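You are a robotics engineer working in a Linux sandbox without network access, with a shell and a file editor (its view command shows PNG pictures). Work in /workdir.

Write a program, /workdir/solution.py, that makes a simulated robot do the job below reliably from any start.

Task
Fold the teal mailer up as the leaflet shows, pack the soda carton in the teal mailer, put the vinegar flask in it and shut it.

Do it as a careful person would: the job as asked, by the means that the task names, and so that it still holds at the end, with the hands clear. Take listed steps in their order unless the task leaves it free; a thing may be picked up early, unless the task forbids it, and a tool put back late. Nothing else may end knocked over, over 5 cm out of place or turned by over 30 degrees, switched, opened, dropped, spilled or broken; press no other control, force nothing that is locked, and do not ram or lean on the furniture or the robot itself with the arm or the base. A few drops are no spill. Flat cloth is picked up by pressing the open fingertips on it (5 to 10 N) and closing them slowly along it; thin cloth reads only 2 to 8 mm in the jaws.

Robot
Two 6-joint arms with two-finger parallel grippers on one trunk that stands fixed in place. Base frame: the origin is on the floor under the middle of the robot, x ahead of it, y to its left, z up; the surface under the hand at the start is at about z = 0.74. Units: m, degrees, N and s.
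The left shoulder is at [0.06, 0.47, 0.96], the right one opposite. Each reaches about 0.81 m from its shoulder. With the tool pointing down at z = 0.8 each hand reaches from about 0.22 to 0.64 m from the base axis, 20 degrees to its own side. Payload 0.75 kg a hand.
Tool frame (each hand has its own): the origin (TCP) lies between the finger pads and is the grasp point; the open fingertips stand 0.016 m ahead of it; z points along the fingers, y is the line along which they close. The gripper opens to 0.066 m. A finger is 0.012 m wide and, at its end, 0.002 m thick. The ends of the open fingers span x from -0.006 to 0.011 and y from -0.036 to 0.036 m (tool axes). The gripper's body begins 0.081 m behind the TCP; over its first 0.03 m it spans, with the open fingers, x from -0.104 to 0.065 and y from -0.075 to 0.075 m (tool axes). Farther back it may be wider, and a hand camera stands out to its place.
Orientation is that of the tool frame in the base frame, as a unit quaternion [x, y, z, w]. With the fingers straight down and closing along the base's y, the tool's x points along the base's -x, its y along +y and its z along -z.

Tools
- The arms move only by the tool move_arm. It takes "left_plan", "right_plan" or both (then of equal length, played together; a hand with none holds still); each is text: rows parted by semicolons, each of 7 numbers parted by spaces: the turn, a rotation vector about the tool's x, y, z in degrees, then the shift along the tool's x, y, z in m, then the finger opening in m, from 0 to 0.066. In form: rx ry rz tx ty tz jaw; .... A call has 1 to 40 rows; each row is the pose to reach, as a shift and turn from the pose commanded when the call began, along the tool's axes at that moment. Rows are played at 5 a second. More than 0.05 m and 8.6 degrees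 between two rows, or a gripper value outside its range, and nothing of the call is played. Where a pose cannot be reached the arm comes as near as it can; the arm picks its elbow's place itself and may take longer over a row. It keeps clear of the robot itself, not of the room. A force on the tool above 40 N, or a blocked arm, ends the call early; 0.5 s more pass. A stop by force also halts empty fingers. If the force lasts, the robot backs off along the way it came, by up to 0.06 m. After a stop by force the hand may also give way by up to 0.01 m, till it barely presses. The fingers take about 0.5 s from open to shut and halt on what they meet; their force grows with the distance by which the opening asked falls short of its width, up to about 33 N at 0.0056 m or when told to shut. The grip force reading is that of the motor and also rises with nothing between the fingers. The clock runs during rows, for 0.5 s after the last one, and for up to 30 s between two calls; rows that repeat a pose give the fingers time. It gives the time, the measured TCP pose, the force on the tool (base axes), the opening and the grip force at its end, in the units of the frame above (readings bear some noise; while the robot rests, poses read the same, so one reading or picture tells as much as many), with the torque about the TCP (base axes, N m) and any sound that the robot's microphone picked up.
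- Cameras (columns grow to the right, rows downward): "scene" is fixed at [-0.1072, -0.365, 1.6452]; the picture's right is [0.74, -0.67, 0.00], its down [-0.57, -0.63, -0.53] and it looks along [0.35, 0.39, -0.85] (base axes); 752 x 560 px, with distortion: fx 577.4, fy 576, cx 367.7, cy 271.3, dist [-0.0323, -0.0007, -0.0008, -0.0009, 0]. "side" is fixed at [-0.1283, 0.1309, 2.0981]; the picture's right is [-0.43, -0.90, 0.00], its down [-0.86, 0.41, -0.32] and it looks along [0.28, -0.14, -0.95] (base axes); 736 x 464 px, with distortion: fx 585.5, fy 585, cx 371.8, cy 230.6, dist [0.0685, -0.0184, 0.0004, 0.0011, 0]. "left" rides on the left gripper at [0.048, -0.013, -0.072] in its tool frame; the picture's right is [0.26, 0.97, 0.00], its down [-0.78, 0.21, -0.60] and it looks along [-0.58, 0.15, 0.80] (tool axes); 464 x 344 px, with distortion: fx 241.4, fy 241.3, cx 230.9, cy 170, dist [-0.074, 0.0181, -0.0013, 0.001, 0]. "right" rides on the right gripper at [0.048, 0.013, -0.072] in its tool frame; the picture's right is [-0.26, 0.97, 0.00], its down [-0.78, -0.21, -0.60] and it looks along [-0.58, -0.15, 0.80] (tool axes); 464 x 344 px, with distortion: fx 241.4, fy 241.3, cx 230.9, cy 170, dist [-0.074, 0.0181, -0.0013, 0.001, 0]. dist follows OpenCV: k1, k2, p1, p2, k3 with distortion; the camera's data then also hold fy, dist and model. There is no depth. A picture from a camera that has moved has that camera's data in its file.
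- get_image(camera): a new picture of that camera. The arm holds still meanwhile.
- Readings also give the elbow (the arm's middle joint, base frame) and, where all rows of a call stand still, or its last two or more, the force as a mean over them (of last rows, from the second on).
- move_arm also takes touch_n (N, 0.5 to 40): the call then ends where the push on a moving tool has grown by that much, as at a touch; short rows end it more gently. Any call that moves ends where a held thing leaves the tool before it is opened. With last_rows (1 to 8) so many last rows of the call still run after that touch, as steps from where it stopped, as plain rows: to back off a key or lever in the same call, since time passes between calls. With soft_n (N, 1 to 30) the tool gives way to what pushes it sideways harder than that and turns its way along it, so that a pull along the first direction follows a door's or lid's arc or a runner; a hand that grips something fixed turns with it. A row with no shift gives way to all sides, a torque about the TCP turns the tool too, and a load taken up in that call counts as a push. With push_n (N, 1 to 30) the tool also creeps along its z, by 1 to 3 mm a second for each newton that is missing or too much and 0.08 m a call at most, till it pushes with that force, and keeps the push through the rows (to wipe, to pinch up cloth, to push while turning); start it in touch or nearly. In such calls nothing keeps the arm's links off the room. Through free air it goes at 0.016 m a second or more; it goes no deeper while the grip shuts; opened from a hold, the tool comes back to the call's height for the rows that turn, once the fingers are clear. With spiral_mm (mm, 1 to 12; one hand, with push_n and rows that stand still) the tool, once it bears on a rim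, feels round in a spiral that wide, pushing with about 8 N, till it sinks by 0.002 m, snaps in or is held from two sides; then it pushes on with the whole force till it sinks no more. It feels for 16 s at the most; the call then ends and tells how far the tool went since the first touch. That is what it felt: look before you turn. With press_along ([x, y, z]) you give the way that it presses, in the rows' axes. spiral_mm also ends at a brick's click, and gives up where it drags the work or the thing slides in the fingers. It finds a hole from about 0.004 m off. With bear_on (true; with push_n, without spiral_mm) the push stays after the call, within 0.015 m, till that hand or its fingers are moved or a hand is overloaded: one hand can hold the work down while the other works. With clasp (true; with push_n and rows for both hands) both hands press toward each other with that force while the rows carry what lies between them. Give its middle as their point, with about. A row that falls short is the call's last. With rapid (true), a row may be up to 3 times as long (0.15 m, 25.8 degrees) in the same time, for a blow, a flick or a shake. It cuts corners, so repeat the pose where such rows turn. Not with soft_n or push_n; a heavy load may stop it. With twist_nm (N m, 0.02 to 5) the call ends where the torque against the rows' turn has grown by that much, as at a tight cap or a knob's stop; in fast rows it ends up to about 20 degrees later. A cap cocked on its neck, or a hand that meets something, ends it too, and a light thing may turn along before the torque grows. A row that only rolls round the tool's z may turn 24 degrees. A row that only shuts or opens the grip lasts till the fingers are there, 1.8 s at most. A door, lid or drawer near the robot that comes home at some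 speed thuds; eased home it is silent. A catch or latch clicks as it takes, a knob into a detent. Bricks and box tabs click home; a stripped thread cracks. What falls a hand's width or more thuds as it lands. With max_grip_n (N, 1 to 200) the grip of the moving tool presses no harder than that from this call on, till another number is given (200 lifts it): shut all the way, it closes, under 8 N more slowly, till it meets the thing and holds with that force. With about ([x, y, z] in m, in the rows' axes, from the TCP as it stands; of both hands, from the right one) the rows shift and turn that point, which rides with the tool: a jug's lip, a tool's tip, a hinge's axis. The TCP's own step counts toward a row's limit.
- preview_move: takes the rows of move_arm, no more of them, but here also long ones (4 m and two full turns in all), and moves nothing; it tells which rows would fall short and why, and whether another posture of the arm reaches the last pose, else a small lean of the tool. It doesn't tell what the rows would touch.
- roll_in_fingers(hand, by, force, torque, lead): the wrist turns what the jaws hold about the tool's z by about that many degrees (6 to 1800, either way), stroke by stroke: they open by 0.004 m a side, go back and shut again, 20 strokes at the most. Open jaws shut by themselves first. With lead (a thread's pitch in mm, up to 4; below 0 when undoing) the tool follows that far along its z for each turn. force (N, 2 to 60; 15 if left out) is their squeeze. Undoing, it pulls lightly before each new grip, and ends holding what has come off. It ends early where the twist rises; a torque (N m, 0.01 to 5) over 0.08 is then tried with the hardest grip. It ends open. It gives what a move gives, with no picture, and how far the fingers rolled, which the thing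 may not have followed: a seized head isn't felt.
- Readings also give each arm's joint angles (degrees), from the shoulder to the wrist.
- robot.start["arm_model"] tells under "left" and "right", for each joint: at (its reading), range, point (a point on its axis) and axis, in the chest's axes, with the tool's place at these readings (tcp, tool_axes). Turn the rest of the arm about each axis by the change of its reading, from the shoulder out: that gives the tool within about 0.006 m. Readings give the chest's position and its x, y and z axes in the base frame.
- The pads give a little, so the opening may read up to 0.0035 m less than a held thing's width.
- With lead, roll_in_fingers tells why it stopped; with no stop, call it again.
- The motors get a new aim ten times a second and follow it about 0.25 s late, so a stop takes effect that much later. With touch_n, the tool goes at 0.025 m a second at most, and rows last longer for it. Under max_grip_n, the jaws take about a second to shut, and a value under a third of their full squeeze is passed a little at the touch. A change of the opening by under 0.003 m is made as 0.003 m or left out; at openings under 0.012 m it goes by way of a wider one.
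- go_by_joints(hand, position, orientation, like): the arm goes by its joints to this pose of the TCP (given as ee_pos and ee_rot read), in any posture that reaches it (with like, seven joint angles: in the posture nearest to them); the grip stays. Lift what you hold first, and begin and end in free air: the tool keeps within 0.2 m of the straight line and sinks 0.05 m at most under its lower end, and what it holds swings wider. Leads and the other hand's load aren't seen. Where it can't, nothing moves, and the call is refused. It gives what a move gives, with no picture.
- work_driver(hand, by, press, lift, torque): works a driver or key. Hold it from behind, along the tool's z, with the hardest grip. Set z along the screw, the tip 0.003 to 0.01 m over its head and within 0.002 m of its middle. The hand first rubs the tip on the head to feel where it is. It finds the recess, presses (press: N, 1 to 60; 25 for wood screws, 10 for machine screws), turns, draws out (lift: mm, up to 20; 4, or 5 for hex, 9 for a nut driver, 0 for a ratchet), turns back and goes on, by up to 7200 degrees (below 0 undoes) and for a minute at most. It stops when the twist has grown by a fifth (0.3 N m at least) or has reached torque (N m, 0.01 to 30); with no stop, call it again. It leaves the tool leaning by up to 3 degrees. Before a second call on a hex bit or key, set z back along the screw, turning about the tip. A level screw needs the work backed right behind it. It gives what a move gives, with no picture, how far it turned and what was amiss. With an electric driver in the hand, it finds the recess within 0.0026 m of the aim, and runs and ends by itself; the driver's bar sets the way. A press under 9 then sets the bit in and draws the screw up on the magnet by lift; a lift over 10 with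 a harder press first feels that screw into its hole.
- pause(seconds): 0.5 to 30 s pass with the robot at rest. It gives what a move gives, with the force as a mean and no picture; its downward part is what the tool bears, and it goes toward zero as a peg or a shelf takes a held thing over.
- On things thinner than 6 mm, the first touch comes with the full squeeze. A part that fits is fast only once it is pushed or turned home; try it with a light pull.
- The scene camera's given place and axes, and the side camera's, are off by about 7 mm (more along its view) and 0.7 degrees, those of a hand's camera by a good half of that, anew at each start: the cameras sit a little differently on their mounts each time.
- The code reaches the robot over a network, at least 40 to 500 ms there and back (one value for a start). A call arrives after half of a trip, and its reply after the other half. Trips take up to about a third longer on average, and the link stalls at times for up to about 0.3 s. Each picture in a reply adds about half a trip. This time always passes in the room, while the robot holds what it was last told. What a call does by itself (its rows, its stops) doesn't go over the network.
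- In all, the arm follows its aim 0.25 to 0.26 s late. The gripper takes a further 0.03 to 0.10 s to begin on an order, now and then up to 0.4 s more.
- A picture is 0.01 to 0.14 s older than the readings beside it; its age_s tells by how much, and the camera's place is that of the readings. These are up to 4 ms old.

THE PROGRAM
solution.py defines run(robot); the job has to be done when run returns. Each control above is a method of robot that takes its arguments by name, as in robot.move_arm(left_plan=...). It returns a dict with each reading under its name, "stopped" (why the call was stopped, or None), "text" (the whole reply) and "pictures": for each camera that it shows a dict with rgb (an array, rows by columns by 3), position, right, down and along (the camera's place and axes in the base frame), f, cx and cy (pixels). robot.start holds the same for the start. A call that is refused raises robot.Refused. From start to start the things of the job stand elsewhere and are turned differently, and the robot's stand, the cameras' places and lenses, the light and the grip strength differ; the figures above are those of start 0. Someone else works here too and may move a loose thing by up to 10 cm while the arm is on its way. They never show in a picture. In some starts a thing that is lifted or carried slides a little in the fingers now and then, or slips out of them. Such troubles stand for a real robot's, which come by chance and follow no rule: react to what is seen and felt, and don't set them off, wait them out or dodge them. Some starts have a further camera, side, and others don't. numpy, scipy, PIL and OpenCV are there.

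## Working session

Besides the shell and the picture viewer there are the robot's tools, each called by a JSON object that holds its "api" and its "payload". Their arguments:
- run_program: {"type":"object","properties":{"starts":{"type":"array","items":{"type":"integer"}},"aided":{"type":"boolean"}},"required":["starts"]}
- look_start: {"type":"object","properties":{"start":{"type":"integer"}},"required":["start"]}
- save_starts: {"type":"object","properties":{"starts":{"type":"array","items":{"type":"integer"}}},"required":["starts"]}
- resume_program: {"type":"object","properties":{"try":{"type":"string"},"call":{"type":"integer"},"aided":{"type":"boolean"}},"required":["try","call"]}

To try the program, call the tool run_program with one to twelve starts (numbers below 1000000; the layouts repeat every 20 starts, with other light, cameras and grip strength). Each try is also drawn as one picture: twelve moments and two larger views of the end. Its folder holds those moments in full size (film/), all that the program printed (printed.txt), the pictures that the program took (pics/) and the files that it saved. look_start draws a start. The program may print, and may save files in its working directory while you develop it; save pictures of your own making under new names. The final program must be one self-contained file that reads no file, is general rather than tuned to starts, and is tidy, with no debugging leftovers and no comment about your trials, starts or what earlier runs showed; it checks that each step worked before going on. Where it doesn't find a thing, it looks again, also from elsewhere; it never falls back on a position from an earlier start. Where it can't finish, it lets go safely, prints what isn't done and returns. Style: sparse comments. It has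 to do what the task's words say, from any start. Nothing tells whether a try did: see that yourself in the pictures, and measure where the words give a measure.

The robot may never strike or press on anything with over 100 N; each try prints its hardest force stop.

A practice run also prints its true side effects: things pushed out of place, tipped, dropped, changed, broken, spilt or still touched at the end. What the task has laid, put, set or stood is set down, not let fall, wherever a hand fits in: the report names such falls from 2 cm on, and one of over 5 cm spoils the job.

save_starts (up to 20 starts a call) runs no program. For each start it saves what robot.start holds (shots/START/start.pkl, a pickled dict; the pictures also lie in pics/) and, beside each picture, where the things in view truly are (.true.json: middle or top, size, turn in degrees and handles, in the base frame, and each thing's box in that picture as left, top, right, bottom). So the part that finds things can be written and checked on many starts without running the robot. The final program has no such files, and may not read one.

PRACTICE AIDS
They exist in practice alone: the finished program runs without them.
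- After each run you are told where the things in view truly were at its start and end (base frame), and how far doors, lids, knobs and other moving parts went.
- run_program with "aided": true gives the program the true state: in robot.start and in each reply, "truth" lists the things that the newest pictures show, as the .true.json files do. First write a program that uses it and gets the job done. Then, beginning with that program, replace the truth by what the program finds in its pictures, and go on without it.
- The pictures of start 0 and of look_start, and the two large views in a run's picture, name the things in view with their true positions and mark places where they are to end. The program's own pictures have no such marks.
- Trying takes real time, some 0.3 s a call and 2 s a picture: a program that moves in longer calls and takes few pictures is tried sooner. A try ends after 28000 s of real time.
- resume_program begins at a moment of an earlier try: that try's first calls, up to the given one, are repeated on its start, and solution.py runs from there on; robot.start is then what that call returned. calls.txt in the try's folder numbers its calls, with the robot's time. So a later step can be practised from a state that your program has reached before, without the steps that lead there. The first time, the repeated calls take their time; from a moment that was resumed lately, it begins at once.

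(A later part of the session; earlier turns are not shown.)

View /workdir/runs/002_start1/film.png

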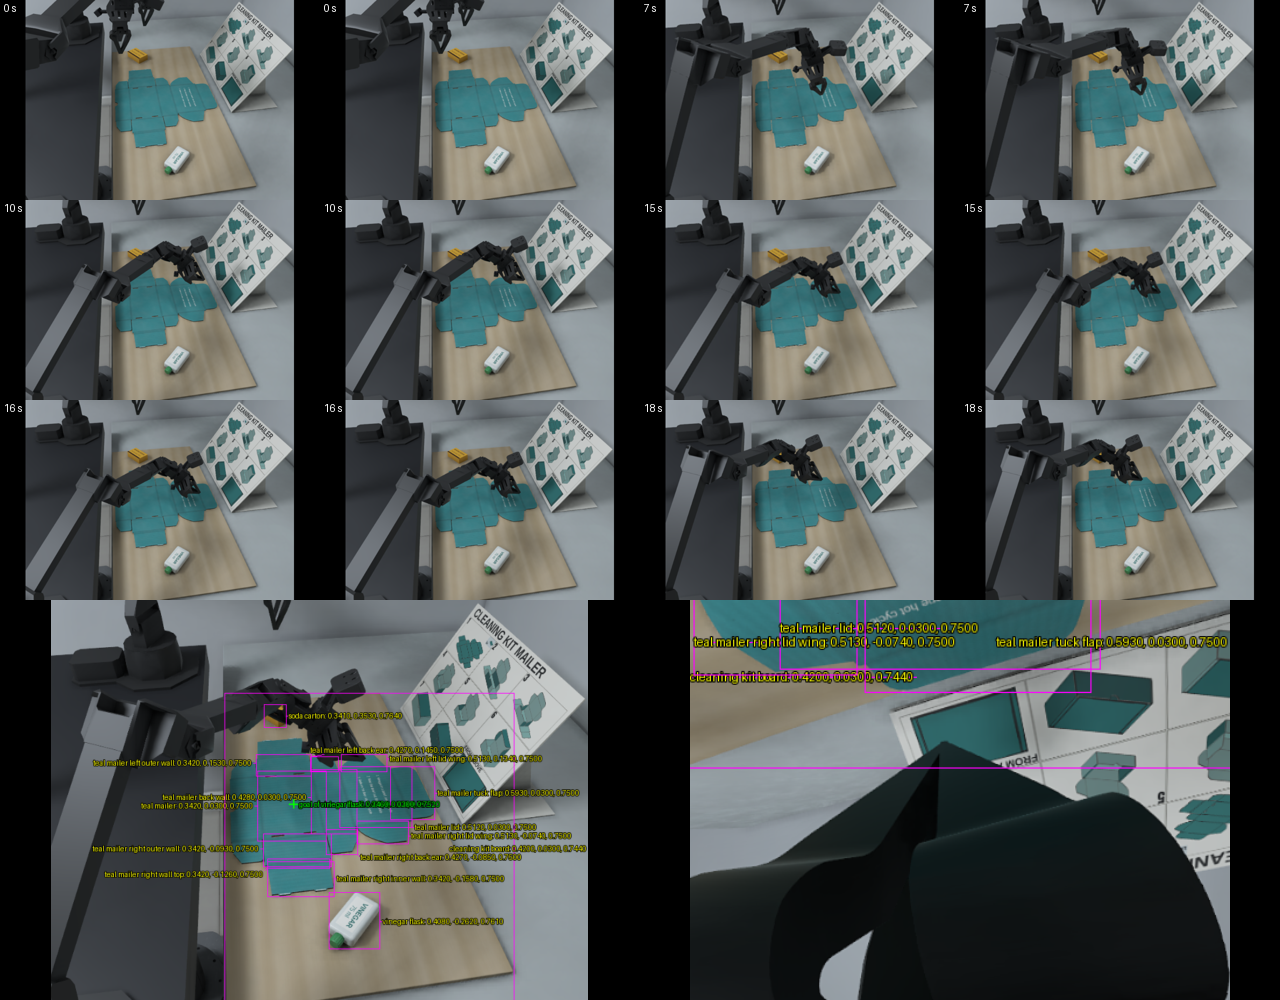

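```bash
cd /workdir; cat > dev/kin_check.py <<'EOF'
import pickle, numpy as np
from scipy.spatial.transform import Rotation as Rot
np.set_printoptions(precision=4, suppress=True, linewidth=160)
for s in (0,1,7):
  d=pickle.load(open(f'shots/{s}/start.pkl','rb'))
  for h in ('left','right'):
    m=d['arm_model'][h]
    P=np.array(m['point']);A=np.array(m['axis']);tcp=np.array(m['tcp']);T=np.array(m['tool_axes'])
    for i in (0,1,3,4,5,6):
        R=Rot.from_rotvec(A[i]/np.linalg.norm(A[i])*np.radians(-m['at'][i])); p=P[i].copy()
        P[i:]=R.apply(P[i:]-p)+p; A[i:]=R.apply(A[i:]); tcp=R.apply(tcp-p)+p; T=R.apply(T)
    print(s,h); print(np.hstack([P,A])[[0,1,3,4,5,6]]); print(tcp,T.ravel())
EOF
python3 dev/kin_check.py; python3 -c "
from PIL import Image
W=Image.new('RGB',(464*4,344*2))
a=Image.open('runs/002_start1/pics/002_right.png').rotate(180).resize((928,688),Image.LANCZOS)
b=Image.open('runs/002_start1/pics/009_right.png').rotate(180).resize((928,688),Image.LANCZOS)
W.paste(a,(0,0));W.paste(b,(928,0));W.save('/tmp/a.png')"; python3 -c "import matplotlib" ; python3 -c "import mujoco"; which gcc g++ cc
```

```text
0 left
[[ 0.06    0.47   -0.048   0.      0.     -1.    ]
 [ 0.06    0.47   -0.     -0.      1.0001  0.    ]
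 [ 0.1196  0.47    0.3    -0.      1.0001 -0.    ]
 [ 0.1196  0.47    0.5    -0.      0.     -1.    ]
 [ 0.1196  0.47    0.6    -0.0001  1.     -0.0001]
 [ 0.1196  0.4701  0.7047 -0.0001 -0.     -1.    ]]
[0.1196 0.4701 0.7998] [ 1.     -0.0006  0.0008  0.0006  1.     -0.     -0.0007  0.      1.    ]
0 right
[[ 0.06   -0.47   -0.0481  0.      0.      1.    ]
 [ 0.06   -0.47    0.     -0.      1.      0.    ]
 [ 0.1195 -0.47    0.3    -0.      1.      0.    ]
 [ 0.1195 -0.47    0.5    -0.     -0.      1.    ]
 [ 0.1196 -0.47    0.6    -0.      1.     -0.    ]
 [ 0.1196 -0.47    0.7047 -0.      0.0001  1.    ]]
[ 0.1194 -0.47    0.7997] [ 1.      0.0009  0.0008 -0.001   1.     -0.0001 -0.0008  0.0001  1.    ]
1 left
[[ 0.06    0.47   -0.048   0.      0.     -1.    ]
 [ 0.06    0.47    0.     -0.0001  1.     -0.    ]
 [ 0.1195  0.47    0.3    -0.0001  1.     -0.    ]
 [ 0.1196  0.47    0.5    -0.0001  0.     -1.    ]
 [ 0.1195  0.4701  0.6001 -0.      1.      0.    ]
 [ 0.1195  0.47    0.7048 -0.0001  0.0001 -1.    ]]
[0.1195 0.47   0.7998] [ 1.     -0.0008  0.0008  0.0008  1.      0.0001 -0.0007 -0.0001  1.    ]
1 right
[[ 0.06   -0.47   -0.0481  0.      0.      1.    ]
 [ 0.06   -0.47   -0.      0.      1.0001  0.    ]
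 [ 0.1195 -0.47    0.3     0.      1.0001  0.    ]
 [ 0.1195 -0.47    0.5    -0.0001 -0.      1.0001]
 [ 0.1195 -0.47    0.5999 -0.      1.     -0.    ]
 [ 0.1194 -0.47    0.7047 -0.     -0.      1.    ]]
[ 0.1193 -0.4699  0.7997] [ 1.      0.0008  0.0008 -0.0008  1.      0.     -0.0008 -0.      1.    ]
7 left
[[ 0.06    0.47   -0.0481  0.      0.     -1.    ]
 [ 0.06    0.47    0.     -0.0001  1.     -0.    ]
 [ 0.1195  0.47    0.3    -0.0001  1.     -0.    ]
 [ 0.1194  0.47    0.5     0.0001  0.0001 -1.    ]
 [ 0.1195  0.4699  0.6    -0.0001  1.      0.    ]
 [ 0.1195  0.47    0.7047  0.0001  0.0001 -1.    ]]
[0.1194 0.47   0.7996] [ 1.     -0.0008  0.0008  0.0008  1.      0.     -0.0009 -0.0001  1.    ]
7 right
[[ 0.06   -0.47   -0.048   0.      0.      1.    ]
 [ 0.06   -0.47    0.     -0.      1.     -0.    ]
 [ 0.1196 -0.47    0.3    -0.      1.      0.    ]
 [ 0.1196 -0.47    0.5     0.0001 -0.      1.    ]
 [ 0.1197 -0.47    0.6     0.0001  1.     -0.0001]
 [ 0.1196 -0.47    0.7047  0.      0.0001  1.    ]]
[ 0.1196 -0.4699  0.7997] [ 1.      0.0006  0.0008 -0.0006  1.     -0.0001 -0.0008  0.0001  1.    ]Traceback (most recent call last):
  File "<string>", line 1, in <module>
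    import matplotlib
ModuleNotFoundError: No module named 'matplotlib'
which: no gcc in (/usr/local/sbin:/usr/local/bin:/usr/sbin:/usr/bin:/sbin:/bin)
which: no g++ in (/usr/local/sbin:/usr/local/bin:/usr/sbin:/usr/bin:/sbin:/bin)
which: no cc in (/usr/local/sbin:/usr/local/bin:/usr/sbin:/usr/bin:/sbin:/bin)
```

View /tmp/a.png

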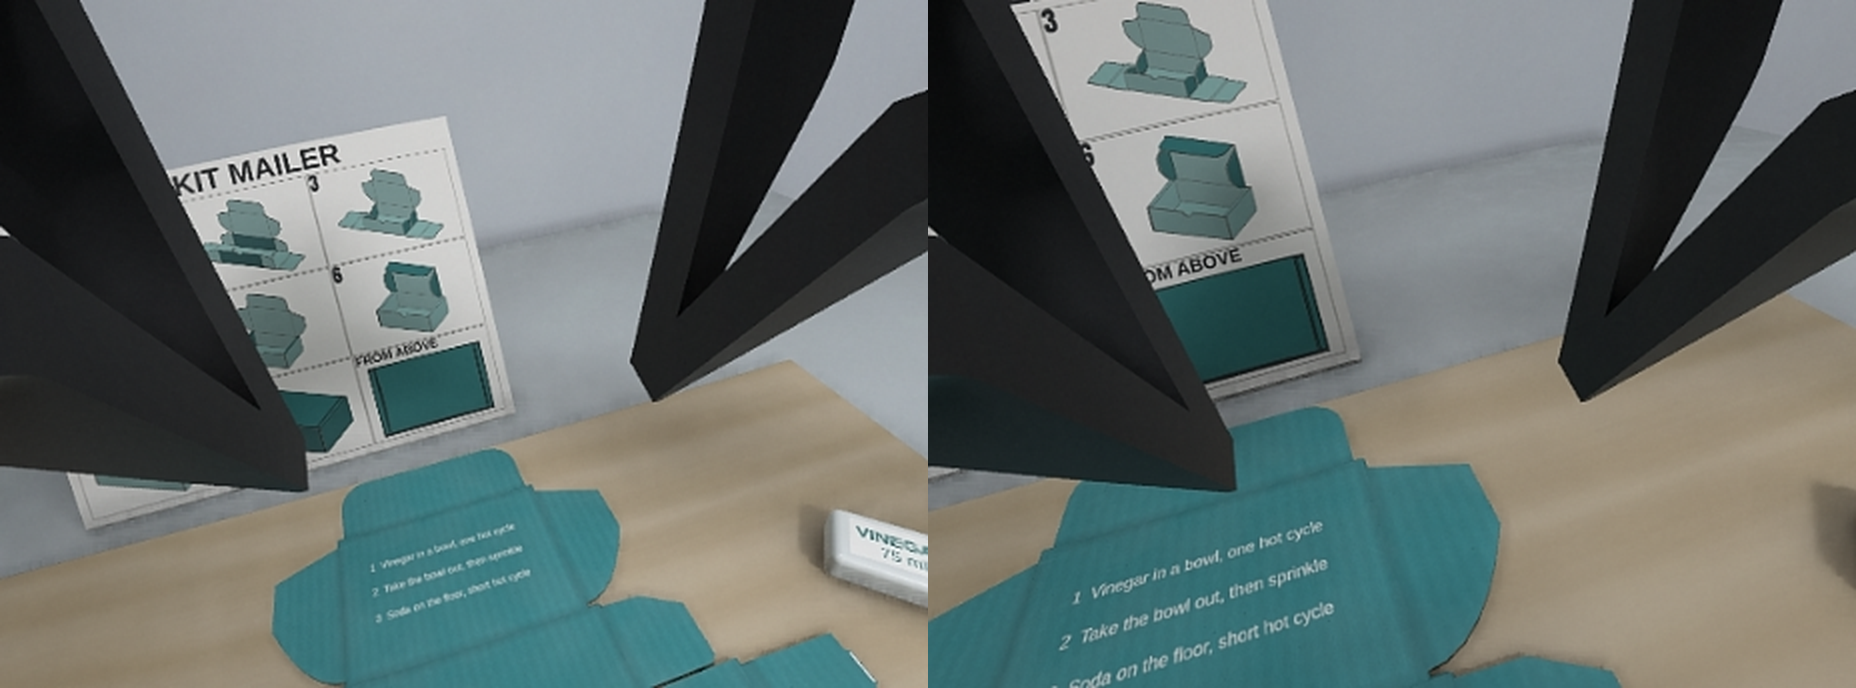

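```bash
cd /workdir; cat > dev/lib0.py <<'EOF'
import math, pickle, time, os, sys, re
import numpy as np
import cv2
from scipy.spatial.transform import Rotation as Rot, Slerp

DOWN = Rot.from_matrix(np.diag([-1.0, 1.0, -1.0]))
SIDE = {'left': 1, 'right': -1}
LIMITS = np.array([[-175, 175], [-104, 70], [2, 178], [-175, 175], [-105, 126], [-175, 175]], float)
X, Y, Z = np.eye(3)
np.set_printoptions(precision=4, suppress=True, linewidth=160)

def unit(v):
    v = np.asarray(v, float)
    return v / np.linalg.norm(v)

def frame(z, y):
    z = unit(z); y = np.asarray(y, float); y = unit(y - z * (y @ z))
    return Rot.from_matrix(np.column_stack([np.cross(y, z), y, z]))

def rv(axis, deg):
    return Rot.from_rotvec(unit(axis) * math.radians(deg))

def ik(h, p, R):
    s = SIDE[h]
    w = np.asarray(p) - 0.1998 * R.apply(Z) - [0.06, 0.47 * s, 0.96]
    a, b, off = math.hypot(0.0596, 0.3), 0.3, math.atan2(0.0596, 0.3)
    d = np.linalg.norm(w)
    if d > a + b: return None
    yaw = math.atan2(w[1], w[0])
    bend = math.acos((d * d - a * a - b * b) / (2 * a * b))
    q2 = math.atan2(math.hypot(w[0], w[1]), w[2]) - math.atan2(b * math.sin(bend), a + b * math.cos(bend)) - off
    q4 = bend + off
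    M = ((Rot.from_rotvec(Z * yaw) * Rot.from_rotvec(Y * (q2 + q4))).inv() * R).as_matrix()
    q6 = math.acos(np.clip(M[2, 2], -1, 1)); q5 = math.atan2(M[1, 2], M[0, 2]); q7 = math.atan2(M[2, 1], -M[2, 0])
    return np.degrees([-s * yaw, q2, q4, -s * q5, q6, -s * q7])

def margin(h, p, R):
    q = ik(h, p, R)
    if q is None: return -99
    return min((q - LIMITS[:, 0]).min(), (LIMITS[:, 1] - q).min(), q[2] - 16)

class Bot:
    def __init__(self, robot):
        self.robot = robot
        self.r = robot.start
        if 'left_ee_pos' not in self.r: self.r = robot.pause(seconds=0.5)
        self.cmd = {h: [np.array(self.r[h + '_ee_pos']), Rot.from_quat(self.r[h + '_ee_rot']), self.r[h + '_gripper_width']] for h in ('left', 'right')}
        self.n = 0
    def pos(self, h): return np.array(self.r[h + '_ee_pos'])
    def rot(self, h): return Rot.from_quat(self.r[h + '_ee_rot'])
    def rows(self, h, way, step, turn):
        p, R, j = self.cmd[h]; out = []
        for w in way:
            p1 = p if w[0] is None else np.asarray(w[0], float)
            R1 = R if w[1] is None else w[1]
            j1 = j if w[2] is None else w[2]
            d = (R.inv() * R1).as_rotvec()
            n = max(1, math.ceil(np.linalg.norm(p1 - p) / step), math.ceil(math.degrees(np.linalg.norm(d)) / turn))
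            out += [(p + (p1 - p) * k / n, R * Rot.from_rotvec(d * k / n), j1) for k in range(1, n + 1)]
            p, R, j = p1, R1, j1
        for p, R, j in out:
            if margin(h, p, R) < 0.5: raise RuntimeError(('reach', h, p, ik(h, p, R)))
        return out
    def move(self, left=None, right=None, step=0.03, turn=8.0, verbose=False, **kw):
        plans = {h: self.rows(h, w, step, turn) for h, w in (('left', left), ('right', right)) if w}
        n = max(len(v) for v in plans.values())
        for v in plans.values(): v += [v[-1]] * (n - len(v))
        for a in range(0, n, 40):
            args = {}
            for h, v in plans.items():
                p0, R0, _ = self.cmd[h]
                args[h + '_plan'] = '; '.join(' '.join('%.5f' % x for x in [*np.degrees((R0.inv() * R).as_rotvec()), *R0.inv().apply(p - p0), min(max(j, 0), 0.066)]) for p, R, j in v[a:a + 40])
            self.r = self.robot.move_arm(**args, **kw)
            self.n += 1
            for h, v in plans.items():
                self.cmd[h] = list(v[min(a + 40, n) - 1])
                print(self.n, 't=%.1f' % self.r['time'], h, 'cmd', self.cmd[h][0], 'err', np.round(1000 * (self.pos(h) - self.cmd[h][0]), 1), 'rot', np.round(np.degrees((self.rot(h) * self.cmd[h][1].inv()).as_rotvec()), 1), 'F', self.r[h + '_wrist_force'], 'w', self.r[h + '_gripper_width'], 'dq', np.round(np.delete(self.r[h + '_joint angles'], 2) - ik(h, *self.cmd[h][:2]), 1))
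            for k, v in self.r.items():
                if not re.match('(left|right)(_| joints)|chest|truth|pictures|text|time', k) and v is not None: print('   !!', k, ':', v)
            if self.r['stopped']: break
        return self.r
    def pic(self, cam, name=None):
        r = self.robot.get_image(camera=cam)
        self.n += 1
        if name:
            pickle.dump(dict(r, last=dict((k, v) for k, v in self.r.items() if k != 'pictures')), open(name + '.pkl', 'wb'))
        return r
def show_truth(r):
    T = r.get('truth', [])
    print('    T:', '; '.join(t['name'].replace('teal mailer ', '') + (' %s' % t['now'] if 'now' in t else ' %s %s %s' % (t.get('centre'), t.get('yaw'), t.get('tilt'))) for t in T if 'mailer' in t['name'] and 'inside' not in t['name'] and abs(t.get('now', 9)) > 0.5))
EOF
cat > dev/e2.py <<'EOF'
def run(robot):
    b = Bot(robot)
    c = np.array([0.342, 0.03, 0.752])
    b.move(left=[([0.33, 0.42, 1.0], DOWN, None)], right=[([0.30, -0.42, 1.0], DOWN, None)])
    b.pic('scene', 's0'); b.pic('side', 'd0')
    b.move(right=[([0.30, -0.1, 0.98], frame([-0.3, 0.4, -1], Y), None)])
    b.pic('right', 'top1')
    b.move(right=[([0.38, -0.1, 0.90], frame([-0.2, 0.4, -1], Y), None)])
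    b.pic('right', 'top2')
    b.move(right=[([0.26, -0.1, 0.88], frame([-0.4, 0.3, -1], Y), None)])
    b.pic('right', 'top3')
    # right camera looks at the left gripper
    Rv = frame([0, 0.8, -0.58], [-1, 0, 0])
    b.move(left=[([0.33, 0.16, 0.90], DOWN, None)], right=[([0.30, -0.09, 0.92], Rv, None)])
    b.pic('right', 'g0')
    for k, a in enumerate([-45, -90, -135, -180]):
        b.move(left=[(None, rv(Z, a) * DOWN, None)])
        b.pic('right', 'g%d' % (k + 1))
    b.move(left=[(None, rv(Z, -90) * DOWN, 0.0)])
    b.pic('right', 'g5')
    b.move(left=[(None, rv(Z, 0) * DOWN, 0.0)])
    b.pic('right', 'g6')
    b.move(left=[(c + [0, 0.03, 0.04], DOWN, 0.0)], right=[([0.32, -0.12, 0.82], Rv, None)])
    for z in (0.025, 0.018, 0.012, 0.006, 0.0):
        b.move(left=[(c + [0, 0.03, z], DOWN, 0.0)], step=0.003)
    show_truth(b.pic('right', 'p1'))
    b.move(left=[(c + [-0.04, 0.03, 0], DOWN, 0.0)], step=0.004)
    show_truth(b.pic('right', 'p2'))
    b.move(left=[(c + [-0.04, 0.03, 0], rv(Z, -20) * DOWN, 0.0)], turn=3)
    show_truth(b.pic('right', 'p3'))
    b.move(left=[(c + [-0.04, 0.03, 0.05], None, 0.0)])
    show_truth(b.pic('scene', 'p4'))
EOF
cat dev/lib0.py dev/e2.py > solution.py
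cat > dev/dry.py <<'EOF'
import sys, pickle, importlib.util, io, contextlib
spec=importlib.util.spec_from_file_location('solution','/workdir/solution.py'); S=importlib.util.module_from_spec(spec); spec.loader.exec_module(S)
class Fake:
    def __init__(s,n): s.start=pickle.load(open(f'/workdir/shots/{n}/start.pkl','rb')); s.start.pop('arm_model')
    def move_arm(s,**k): return s.start
    def pause(s,**k): return s.start
    def get_image(s,**k): return {}
import os; os.makedirs('/tmp/dry',exist_ok=True); os.chdir('/tmp/dry')
with contextlib.redirect_stdout(io.StringIO()): S.run(Fake(int(sys.argv[1]) if len(sys.argv)>1 else 1))
print('dry ok')
EOF
python3 dev/dry.py
```

```text
dry ok
```

{"api": "run_program", "payload": {"starts": [1], "aided": true}}

```text
start 1: the program ran to its end; ended at 49 s after 36 calls; force stops 0; side effects: none; picture: runs/003_start1/film.png
truly, at the start (base frame, m): teal mailer middle [0.342, 0.03, 0.75], turned -90.0 degrees; soda carton middle [0.341, 0.353, 0.764], turned -56.0 degrees; teal mailer inside top [0.346, 0.03, 0.752], turned -90.0 degrees; vinegar flask middle [0.408, -0.262, 0.761], turned -134.0 degrees; teal mailer left wall top middle [0.342, 0.186, 0.75], turned to -0.0 degrees (shut 90.0, open 0.0); teal mailer left inner wall middle [0.342, 0.218, 0.75], turned to -0.0 degrees (shut 90.0, open 0.0); teal mailer left outer wall middle [0.342, 0.153, 0.75], turned to 0.0 degrees (shut 90.0, open 0.0); teal mailer left back ear middle [0.427, 0.145, 0.75], turned to 0.0 degrees (shut 90.0, open 0.0); teal mailer left front ear middle [0.257, 0.145, 0.75], turned to -0.0 degrees (shut 90.0, open 0.0); teal mailer left lid wing middle [0.513, 0.134, 0.75], turned to 0.0 degrees (shut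 90.0, open 0.0); teal mailer right front ear middle [0.257, -0.085, 0.75], turned to -0.0 degrees (shut 90.0, open 0.0); teal mailer right outer wall middle [0.342, -0.093, 0.75], turned to 0.0 degrees (shut 90.0, open 0.0); teal mailer back wall middle [0.428, 0.03, 0.75], turned to -0.0 degrees (shut 90.0, open 0.0); teal mailer front wall middle [0.256, 0.03, 0.75], turned to 0.0 degrees (shut 90.0, open 0.0); cleaning kit board middle [0.42, 0.03, 0.744], turned -90.0 degrees; teal mailer right wall top middle [0.342, -0.126, 0.75], turned to -0.0 degrees (shut 90.0, open 0.0)
truly, at the end (base frame, m): teal mailer middle [0.318, 0.032, 0.75], turned -90.0 degrees; soda carton middle [0.341, 0.353, 0.764], turned -56.0 degrees; teal mailer inside top [0.322, 0.032, 0.752], turned -90.0 degrees; vinegar flask middle [0.408, -0.262, 0.761], turned -134.0 degrees; teal mailer right wall top middle [0.319, -0.124, 0.75], turned to 0.0 degrees (shut 90.0, open 0.0); teal mailer right outer wall middle [0.319, -0.091, 0.75], turned to 0.0 degrees (shut 90.0, open 0.0); teal mailer right inner wall middle [0.32, -0.156, 0.751], turned to 0.0 degrees (shut 90.0, open 0.0); teal mailer front wall middle [0.232, 0.032, 0.751], turned to 0.0 degrees (shut 90.0, open 0.0); teal mailer left outer wall middle [0.317, 0.155, 0.75], turned to 0.0 degrees (shut 90.0, open 0.0); teal mailer back wall middle [0.404, 0.033, 0.75], turned to 0.0 degrees (shut 90.0, open 0.0); teal mailer right back ear middle [0.404, -0.082, 0.751], turned to 0.0 degrees (shut 90.0, open 0.0); teal mailer left front ear middle [0.233, 0.147, 0.751], turned to 0.0 degrees (shut 90.0, open 0.0); teal mailer right front ear middle [0.234, -0.083, 0.751], turned to 0.0 degrees (shut 90.0, open 0.0);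 teal mailer left wall top middle [0.317, 0.188, 0.75], turned to -0.0 degrees (shut 90.0, open 0.0); cleaning kit board middle [0.42, 0.03, 0.744], turned -90.0 degrees; teal mailer left back ear middle [0.402, 0.148, 0.751], turned to 0.0 degrees (shut 90.0, open 0.0)
truly, parts that move: teal mailer left wall top turns from 90 (shut) to 0 (open) degrees: -0 at the start, -0 to -0 on the way, -0 at the end; teal mailer left inner wall turns from 90 (shut) to 0 (open) degrees: -0 at the start, -0 to -0 on the way, -0 at the end; teal mailer left outer wall turns from 90 (shut) to 0 (open) degrees: 0 at the start, 0 to 0 on the way, 0 at the end; teal mailer left back ear turns from 90 (shut) to 0 (open) degrees: 0 at the start, 0 to 0 on the way, 0 at the end; teal mailer left front ear turns from 90 (shut) to 0 (open) degrees: -0 at the start, -0 to -0 on the way, 0 at the end; teal mailer left lid wing turns from 90 (shut) to 0 (open) degrees: 0 at the start, 0 to 0 on the way, 0 at the end; teal mailer right front ear turns from 90 (shut) to 0 (open) degrees: -0 at the start, -0 to -0 on the way, 0 at the end; teal mailer right outer wall turns from 90 (shut) to 0 (open) degrees: 0 at the start, 0 to 0.1 on the way, 0 at the end
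  7.4] rot [ 0.8 -0.5 -0.1] F [1.1, 2.6, 4.0] w 0.066 dq [ 0.2 -0.8 -0.1  0.4 -0.1 -0. ]
12 t=17.3 left cmd [0.33 0.16 0.9 ] err [0.4 2.2 0.6] rot [0.1 0.1 0.3] F [-4.4, 4.5, 0.1] w 0.066 dq [-0.2 -0.2  0.3 -0.1  0.1  0.1]
14 t=19.6 left cmd [0.33 0.16 0.9 ] err [0.5 1.9 0.9] rot [0.2 0.1 0.3] F [-3.2, 4.0, -0.2] w 0.066 dq [-0.2 -0.1  0.  -0.1  0.3  0.1]
16 t=21.9 left cmd [0.33 0.16 0.9 ] err [1.  1.8 0.8] rot [ 0.  -0.1  0.3] F [-1.5, 2.1, 0.6] w 0.066 dq [-0.2 -0.1  0.  -0.2  0.2  0.2]
18 t=24.2 left cmd [0.33 0.16 0.9 ] err [1.4 1.9 0.9] rot [ 0.2 -0.2  0.5] F [-2.6, 4.6, 0.1] w 0.066 dq [-0.1 -0.1  0.  -0.3  0.1  0.5]
20 t=27.8 left cmd [0.33 0.16 0.9 ] err [1.7 0.9 1. ] rot [-0.1 -0.2 -0.3] F [-0.8, 2.2, 0.4] w 0.0 dq [-0.1 -0.1  0.  -0.2 -0.1 -0.3]
22 t=31.3 left cmd [0.33 0.16 0.9 ] err [ 1.8 -0.1  1. ] rot [-0.2 -0.3 -0.5] F [1.8, -2.4, 0.8] w 0.0 dq [-0.1 -0.1  0.   0.  -0.2 -0.6]
24 t=33.5 left cmd [0.342 0.06  0.792] err [ 1.5  3.3 -0.2] rot [0.6 0.2 0. ] F [-6.0, 9.9, 2.0] w 0.0 dq [-0.3  0.   0.  -0.1  0.4 -0.3]
24 t=33.5 right cmd [ 0.32 -0.12  0.82] err [0.1 2.8 5.6] rot [ 0.6 -0.2 -0.1] F [0.5, 1.4, 4.1] w 0.066 dq [ 0.3 -0.7 -0.1  0.   0.1  0.3]
25 t=35.4 left cmd [0.342 0.06  0.777] err [3.5 0.  3.4] rot [-0.1 -0.2  0. ] F [-0.9, 1.2, 2.8] w 0.0 dq [-0.3 -0.2 -0.5 -0.1  0.5 -0.3]
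26 t=36.7 left cmd [0.342 0.06  0.77 ] err [ 3.6 -0.4  5.2] rot [-0.2 -0.3  0. ] F [0.8, 0.2, 3.0] w 0.0 dq [-0.3 -0.4 -0.6 -0.1  0.5 -0.3]
27 t=38.1 left cmd [0.342 0.06  0.764] err [ 3.8 -0.8  4.8] rot [-0.2 -0.3  0. ] F [-0.3, 0.2, 3.6] w 0.0 dq [-0.3 -0.2 -0.5 -0.1  0.5 -0.3]
28 t=39.5 left cmd [0.342 0.06  0.758] err [ 3.5 -0.6  9.2] rot [-0.2 -0.3  0. ] F [-0.8, 3.1, 10.2] w 0.0 dq [-0.3 -0.7 -0.5 -0.2  0.9 -0.2]
29 t=40.8 left cmd [0.342 0.06  0.752] err [ 3.7 -0.8 15.1] rot [-0.2 -0.5  0. ] F [-8.3, 11.4, 18.1] w 0.0 dq [-0.3 -1.4 -0.5 -0.2  1.6 -0.2]
    T: teal mailer [0.342, 0.03, 0.75] -90.0 0
31 t=44.0 left cmd [0.302 0.06  0.752] err [27.6 -0.9 15. ] rot [-1.8 -1.9  1.7] F [10.2, -5.9, 11.6] w 0.0 dq [-2.4 -0.8 -2.  -0.8  0.2 -0.3]
    T: teal mailer [0.327, 0.03, 0.75] -90.0 0
33 t=46.8 left cmd [0.302 0.06  0.752] err [22.8 -3.1 15.4] rot [-2.2 -2.1  1.8] F [7.3, -3.5, 11.7] w 0.0 dq [-1.8 -1.1 -1.3 -0.8 -0.5  0.5]
    T: teal mailer [0.324, 0.03, 0.75] -90.0 0
35 t=48.4 left cmd [0.302 0.06  0.802] err [ 2.6  4.5 -9.9] rot [1.2 0.4 0.2] F [3.3, -4.9, -5.1] w 0.0 dq [-0.4  1.3 -0.3 -0.3  0.1 -0.1]
    T: teal mailer [0.318, 0.032, 0.75] -90.0 0
```

```bash
cd /workdir; head -8 runs/003_start1/printed.txt; cat > dev/mont.py <<'EOF'
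import sys, pickle, glob, os
import numpy as np, cv2
# usage: mont.py run cols scale names...
run=sorted(glob.glob('/workdir/runs/%03d_*'%int(sys.argv[1])))[0] if sys.argv[1]!='last' else sorted(glob.glob('/workdir/runs/*'))[-1]
cols=int(sys.argv[2]); sc=float(sys.argv[3]); ims=[]
for n in sys.argv[4:]:
    for f in sorted(glob.glob(f'{run}/{n}.pkl'),key=os.path.getmtime) or sorted(glob.glob(f'{run}/{n}.png')):
        if f.endswith('pkl'):
            d=pickle.load(open(f,'rb')); cam,p=list(d['pictures'].items())[0]; im=p['rgb'][:,:,::-1]
        else:
            im=cv2.imread(f); cam=f.split('_')[-1][:-4]
        if cam in('left','right'): im=im[::-1,::-1]
        W,H=int(464*sc),int(344*sc)
        k=min(W/im.shape[1],H/im.shape[0])
        im=cv2.resize(np.ascontiguousarray(im),None,fx=k,fy=k,interpolation=cv2.INTER_AREA if k<1 else cv2.INTER_CUBIC)
        im=(255*(im/255.)**0.7).astype(np.uint8)
        o=np.zeros((H,W,3),np.uint8); o[:im.shape[0],:im.shape[1]]=im[:H,:W]
        cv2.putText(o,os.path.basename(f)[:-4],(4,14),0,0.5,(0,255,255),1); ims.append(o)
while len(ims)%cols: ims.append(ims[0]*0)
cv2.imwrite('/tmp/a.png',np.vstack([np.hstack(ims[i:i+cols]) for i in range(0,len(ims),cols)]))
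EOF
python3 dev/mont.py 3 4 1 'top*' 'g*' p1 d0
```

```text
1 t=3.3 left cmd [0.33 0.42 1.  ] err [ 2.5 -2.4 -1.7] rot [-0.6  0.3 -0. ] F [6.5, -3.0, 2.0] w 0.066 dq [-0.1  0.7 -0.5  0.7 -0.1 -0.3]
1 t=3.3 right cmd [ 0.3  -0.42  1.  ] err [ 1.6  2.7 -0.5] rot [ 0.6  0.2 -0.2] F [6.8, 2.4, 2.8] w 0.066 dq [-0.1  0.5 -0.3  0.7 -0.   0. ]
4 t=7.0 right cmd [ 0.3  -0.1   0.98] err [-2.6 -3.3 -0.1] rot [0.  0.  0.1] F [-6.2, -8.2, -0.7] w 0.066 dq [-0.1 -0.7  1.1  0.1 -0.2 -0.3]
6 t=8.9 right cmd [ 0.38 -0.1   0.9 ] err [-7.  -0.8  1.7] rot [ 0.1  0.6 -0.2] F [-8.3, -6.3, 0.0] w 0.066 dq [ 0.3 -0.9  1.2  0.5  0.   0.3]
8 t=11.1 right cmd [ 0.26 -0.1   0.88] err [ 1.9  1.9 -3.3] rot [ 0.1 -0.1  0.4] F [8.1, 8.6, -2.9] w 0.066 dq [-0.1  0.8 -0.6 -0.  -0.1 -0.6]
10 t=15.0 left cmd [0.33 0.16 0.9 ] err [-1.2  4.6  0.3] rot [0.1 0.  0.1] F [-5.9, 7.7, -1.1] w 0.066 dq [-0.2 -0.7  1.  -0.1 -0.2 -0.2]
10 t=15.0 right cmd [ 0.3  -0.09  0.92] err [-0.3  2.1  7.4] rot [ 0.8 -0.5 -0.1] F [1.1, 2.6, 4.0] w 0.066 dq [ 0.2 -0.8 -0.1  0.4 -0.1 -0. ]
12 t=17.3 left cmd [0.33 0.16 0.9 ] err [0.4 2.2 0.6] rot [0.1 0.1 0.3] F [-4.4, 4.5, 0.1] w 0.066 dq [-0.2 -0.2  0.3 -0.1  0.1  0.1]
```

View /tmp/a.png

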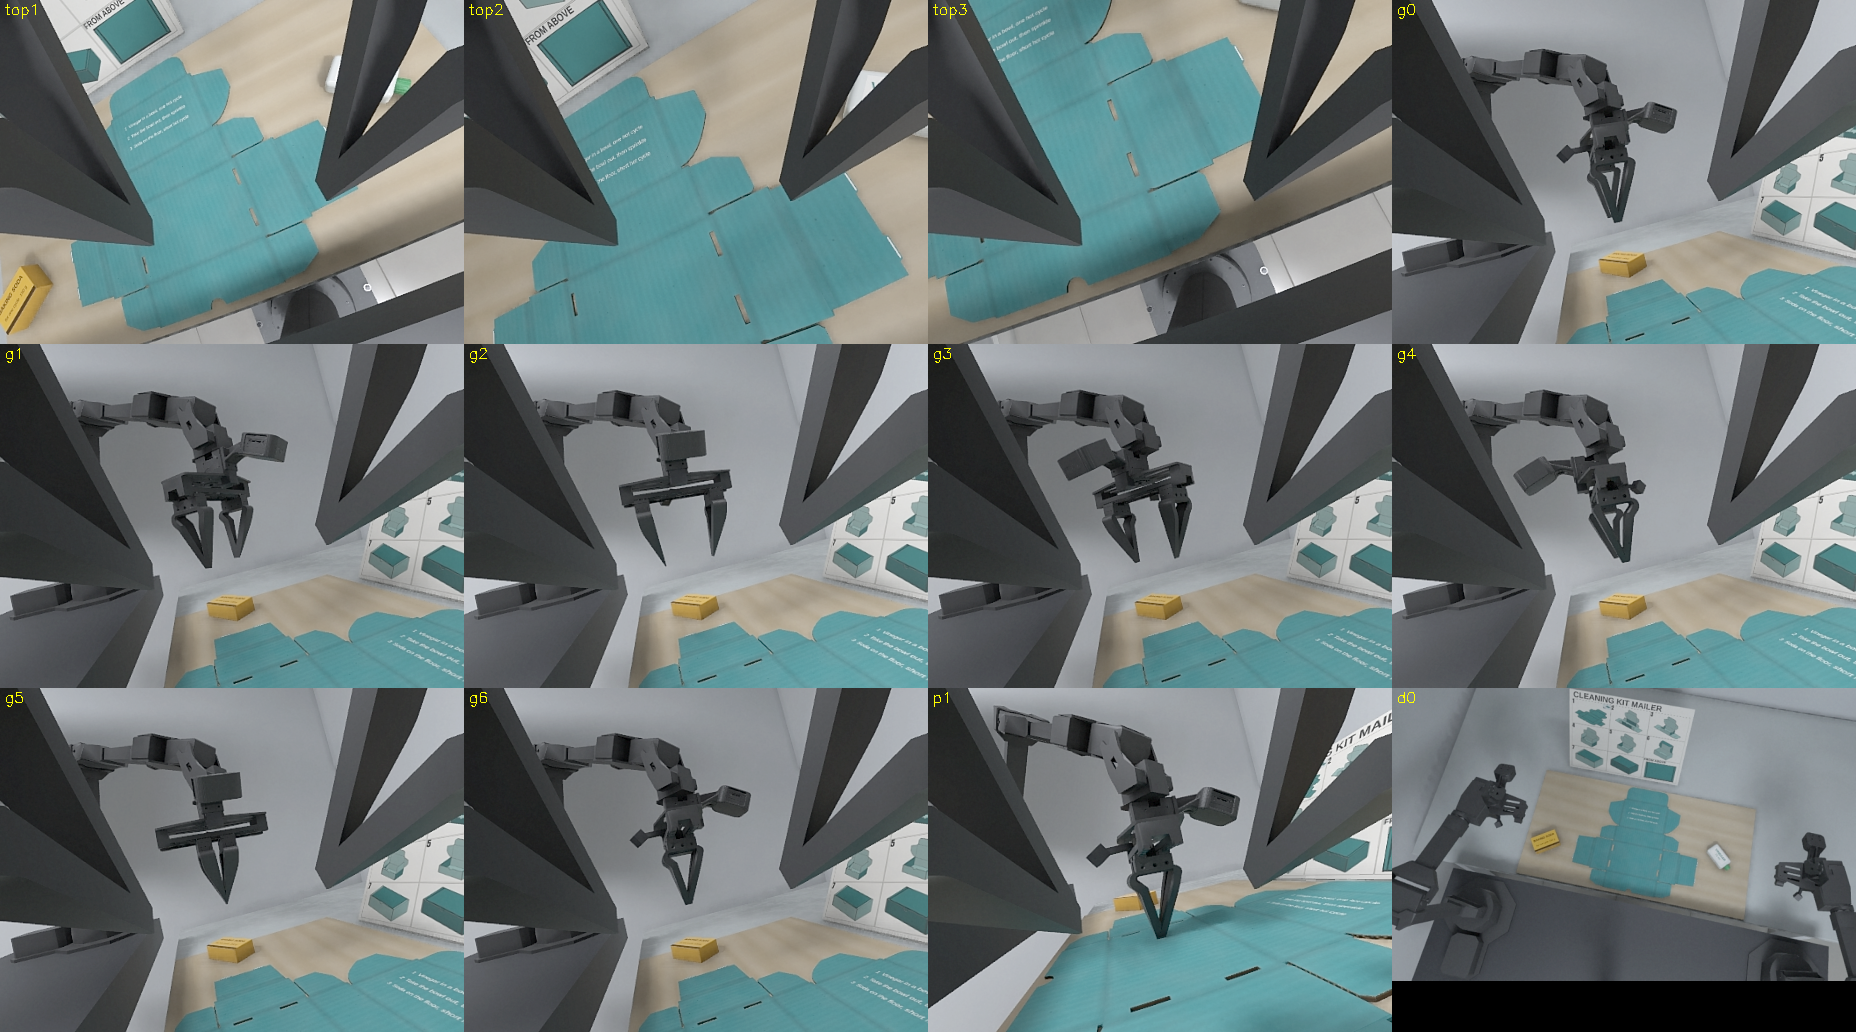

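```bash
cd /workdir; cat > dev/vis0.py <<'EOF'
import numpy as np, cv2, pickle
from scipy.spatial.transform import Rotation as Rot
def load(f):
    d=pickle.load(open(f,'rb')); return list(d['pictures'].values())[0], d
def camR(p):
    M=np.column_stack([p['right'],p['down'],p['along']]); u,_,v=np.linalg.svd(M); return u@v
def proj(p,P,R=None,t=None):
    R=camR(p) if R is None else R; t=p['position'] if t is None else t
    c=(np.asarray(P)-t)@R; x=c[...,0]/c[...,2]; y=c[...,1]/c[...,2]
    k1,k2,p1,p2,k3=p['dist']; r=np.minimum(x*x+y*y,3); g=1+k1*r+k2*r*r+k3*r**3
    return np.stack([p['f']*(x*g+2*p1*x*y+p2*(r+2*x*x))+p['cx'],p['fy']*(y*g+p1*(r+2*y*y)+2*p2*x*y)+p['cy']],-1)
def rect(p,o,u,v,ur,vr,res,R=None,t=None,grid=0.01):
    a=np.arange(ur[0],ur[1],res); b=np.arange(vr[0],vr[1],res)
    P=np.asarray(o)+a[None,:,None]*np.asarray(u)+b[:,None,None]*np.asarray(v)
    uv=proj(p,P,R,t).astype(np.float32)
    im=cv2.remap(np.ascontiguousarray(p['rgb'][:,:,::-1]),uv[...,0],uv[...,1],cv2.INTER_CUBIC)
    im=(255*(im/255.)**0.7).astype(np.uint8)
    if grid:
        ov=im.copy()
        for g in np.arange(np.ceil(ur[0]/grid),ur[1]/grid):
            x=int(round((g*grid-ur[0])/res)); cv2.line(ov,(x,0),(x,9999),(0,0,255) if g%5==0 else (255,255,255),1)
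            if g%2==0: cv2.putText(im,'%d'%round(g*grid*1000),(x+1,10),0,0.35,(0,0,0),1)
        for g in np.arange(np.ceil(vr[0]/grid),vr[1]/grid):
            y=int(round((g*grid-vr[0])/res)); cv2.line(ov,(0,y),(9999,y),(0,0,255) if g%5==0 else (255,255,255),1)
            if g%2==0: cv2.putText(im,'%d'%round(g*grid*1000),(1,y-1),0,0.35,(0,0,0),1)
        im=cv2.addWeighted(im,0.75,ov,0.25,0)
    return im
EOF
cd dev; python3 -c "
from vis0 import *
p,d=load('../runs/003_start1/s0.pkl')
cv2.imwrite('/tmp/a.png',rect(p,[0.342,0.03,0.752],[0,-1,0],[-1,0,0],(-0.25,0.25),(-0.31,0.14),0.0004))
ims=[]
for n,ax in (('g6',0),('g5',1),('g2',1)):
    p,d=load('../runs/003_start1/%s.pkl'%n); R=Rot.from_quat(d['last']['left_ee_rot']).as_matrix()
    ims.append(rect(p,d['last']['left_ee_pos'],R[:,ax],R[:,2],(-0.13,0.11),(-0.24,0.04),0.0004))
cv2.imwrite('/tmp/b.png',np.hstack(ims))
"
```

```text
(no output)
```

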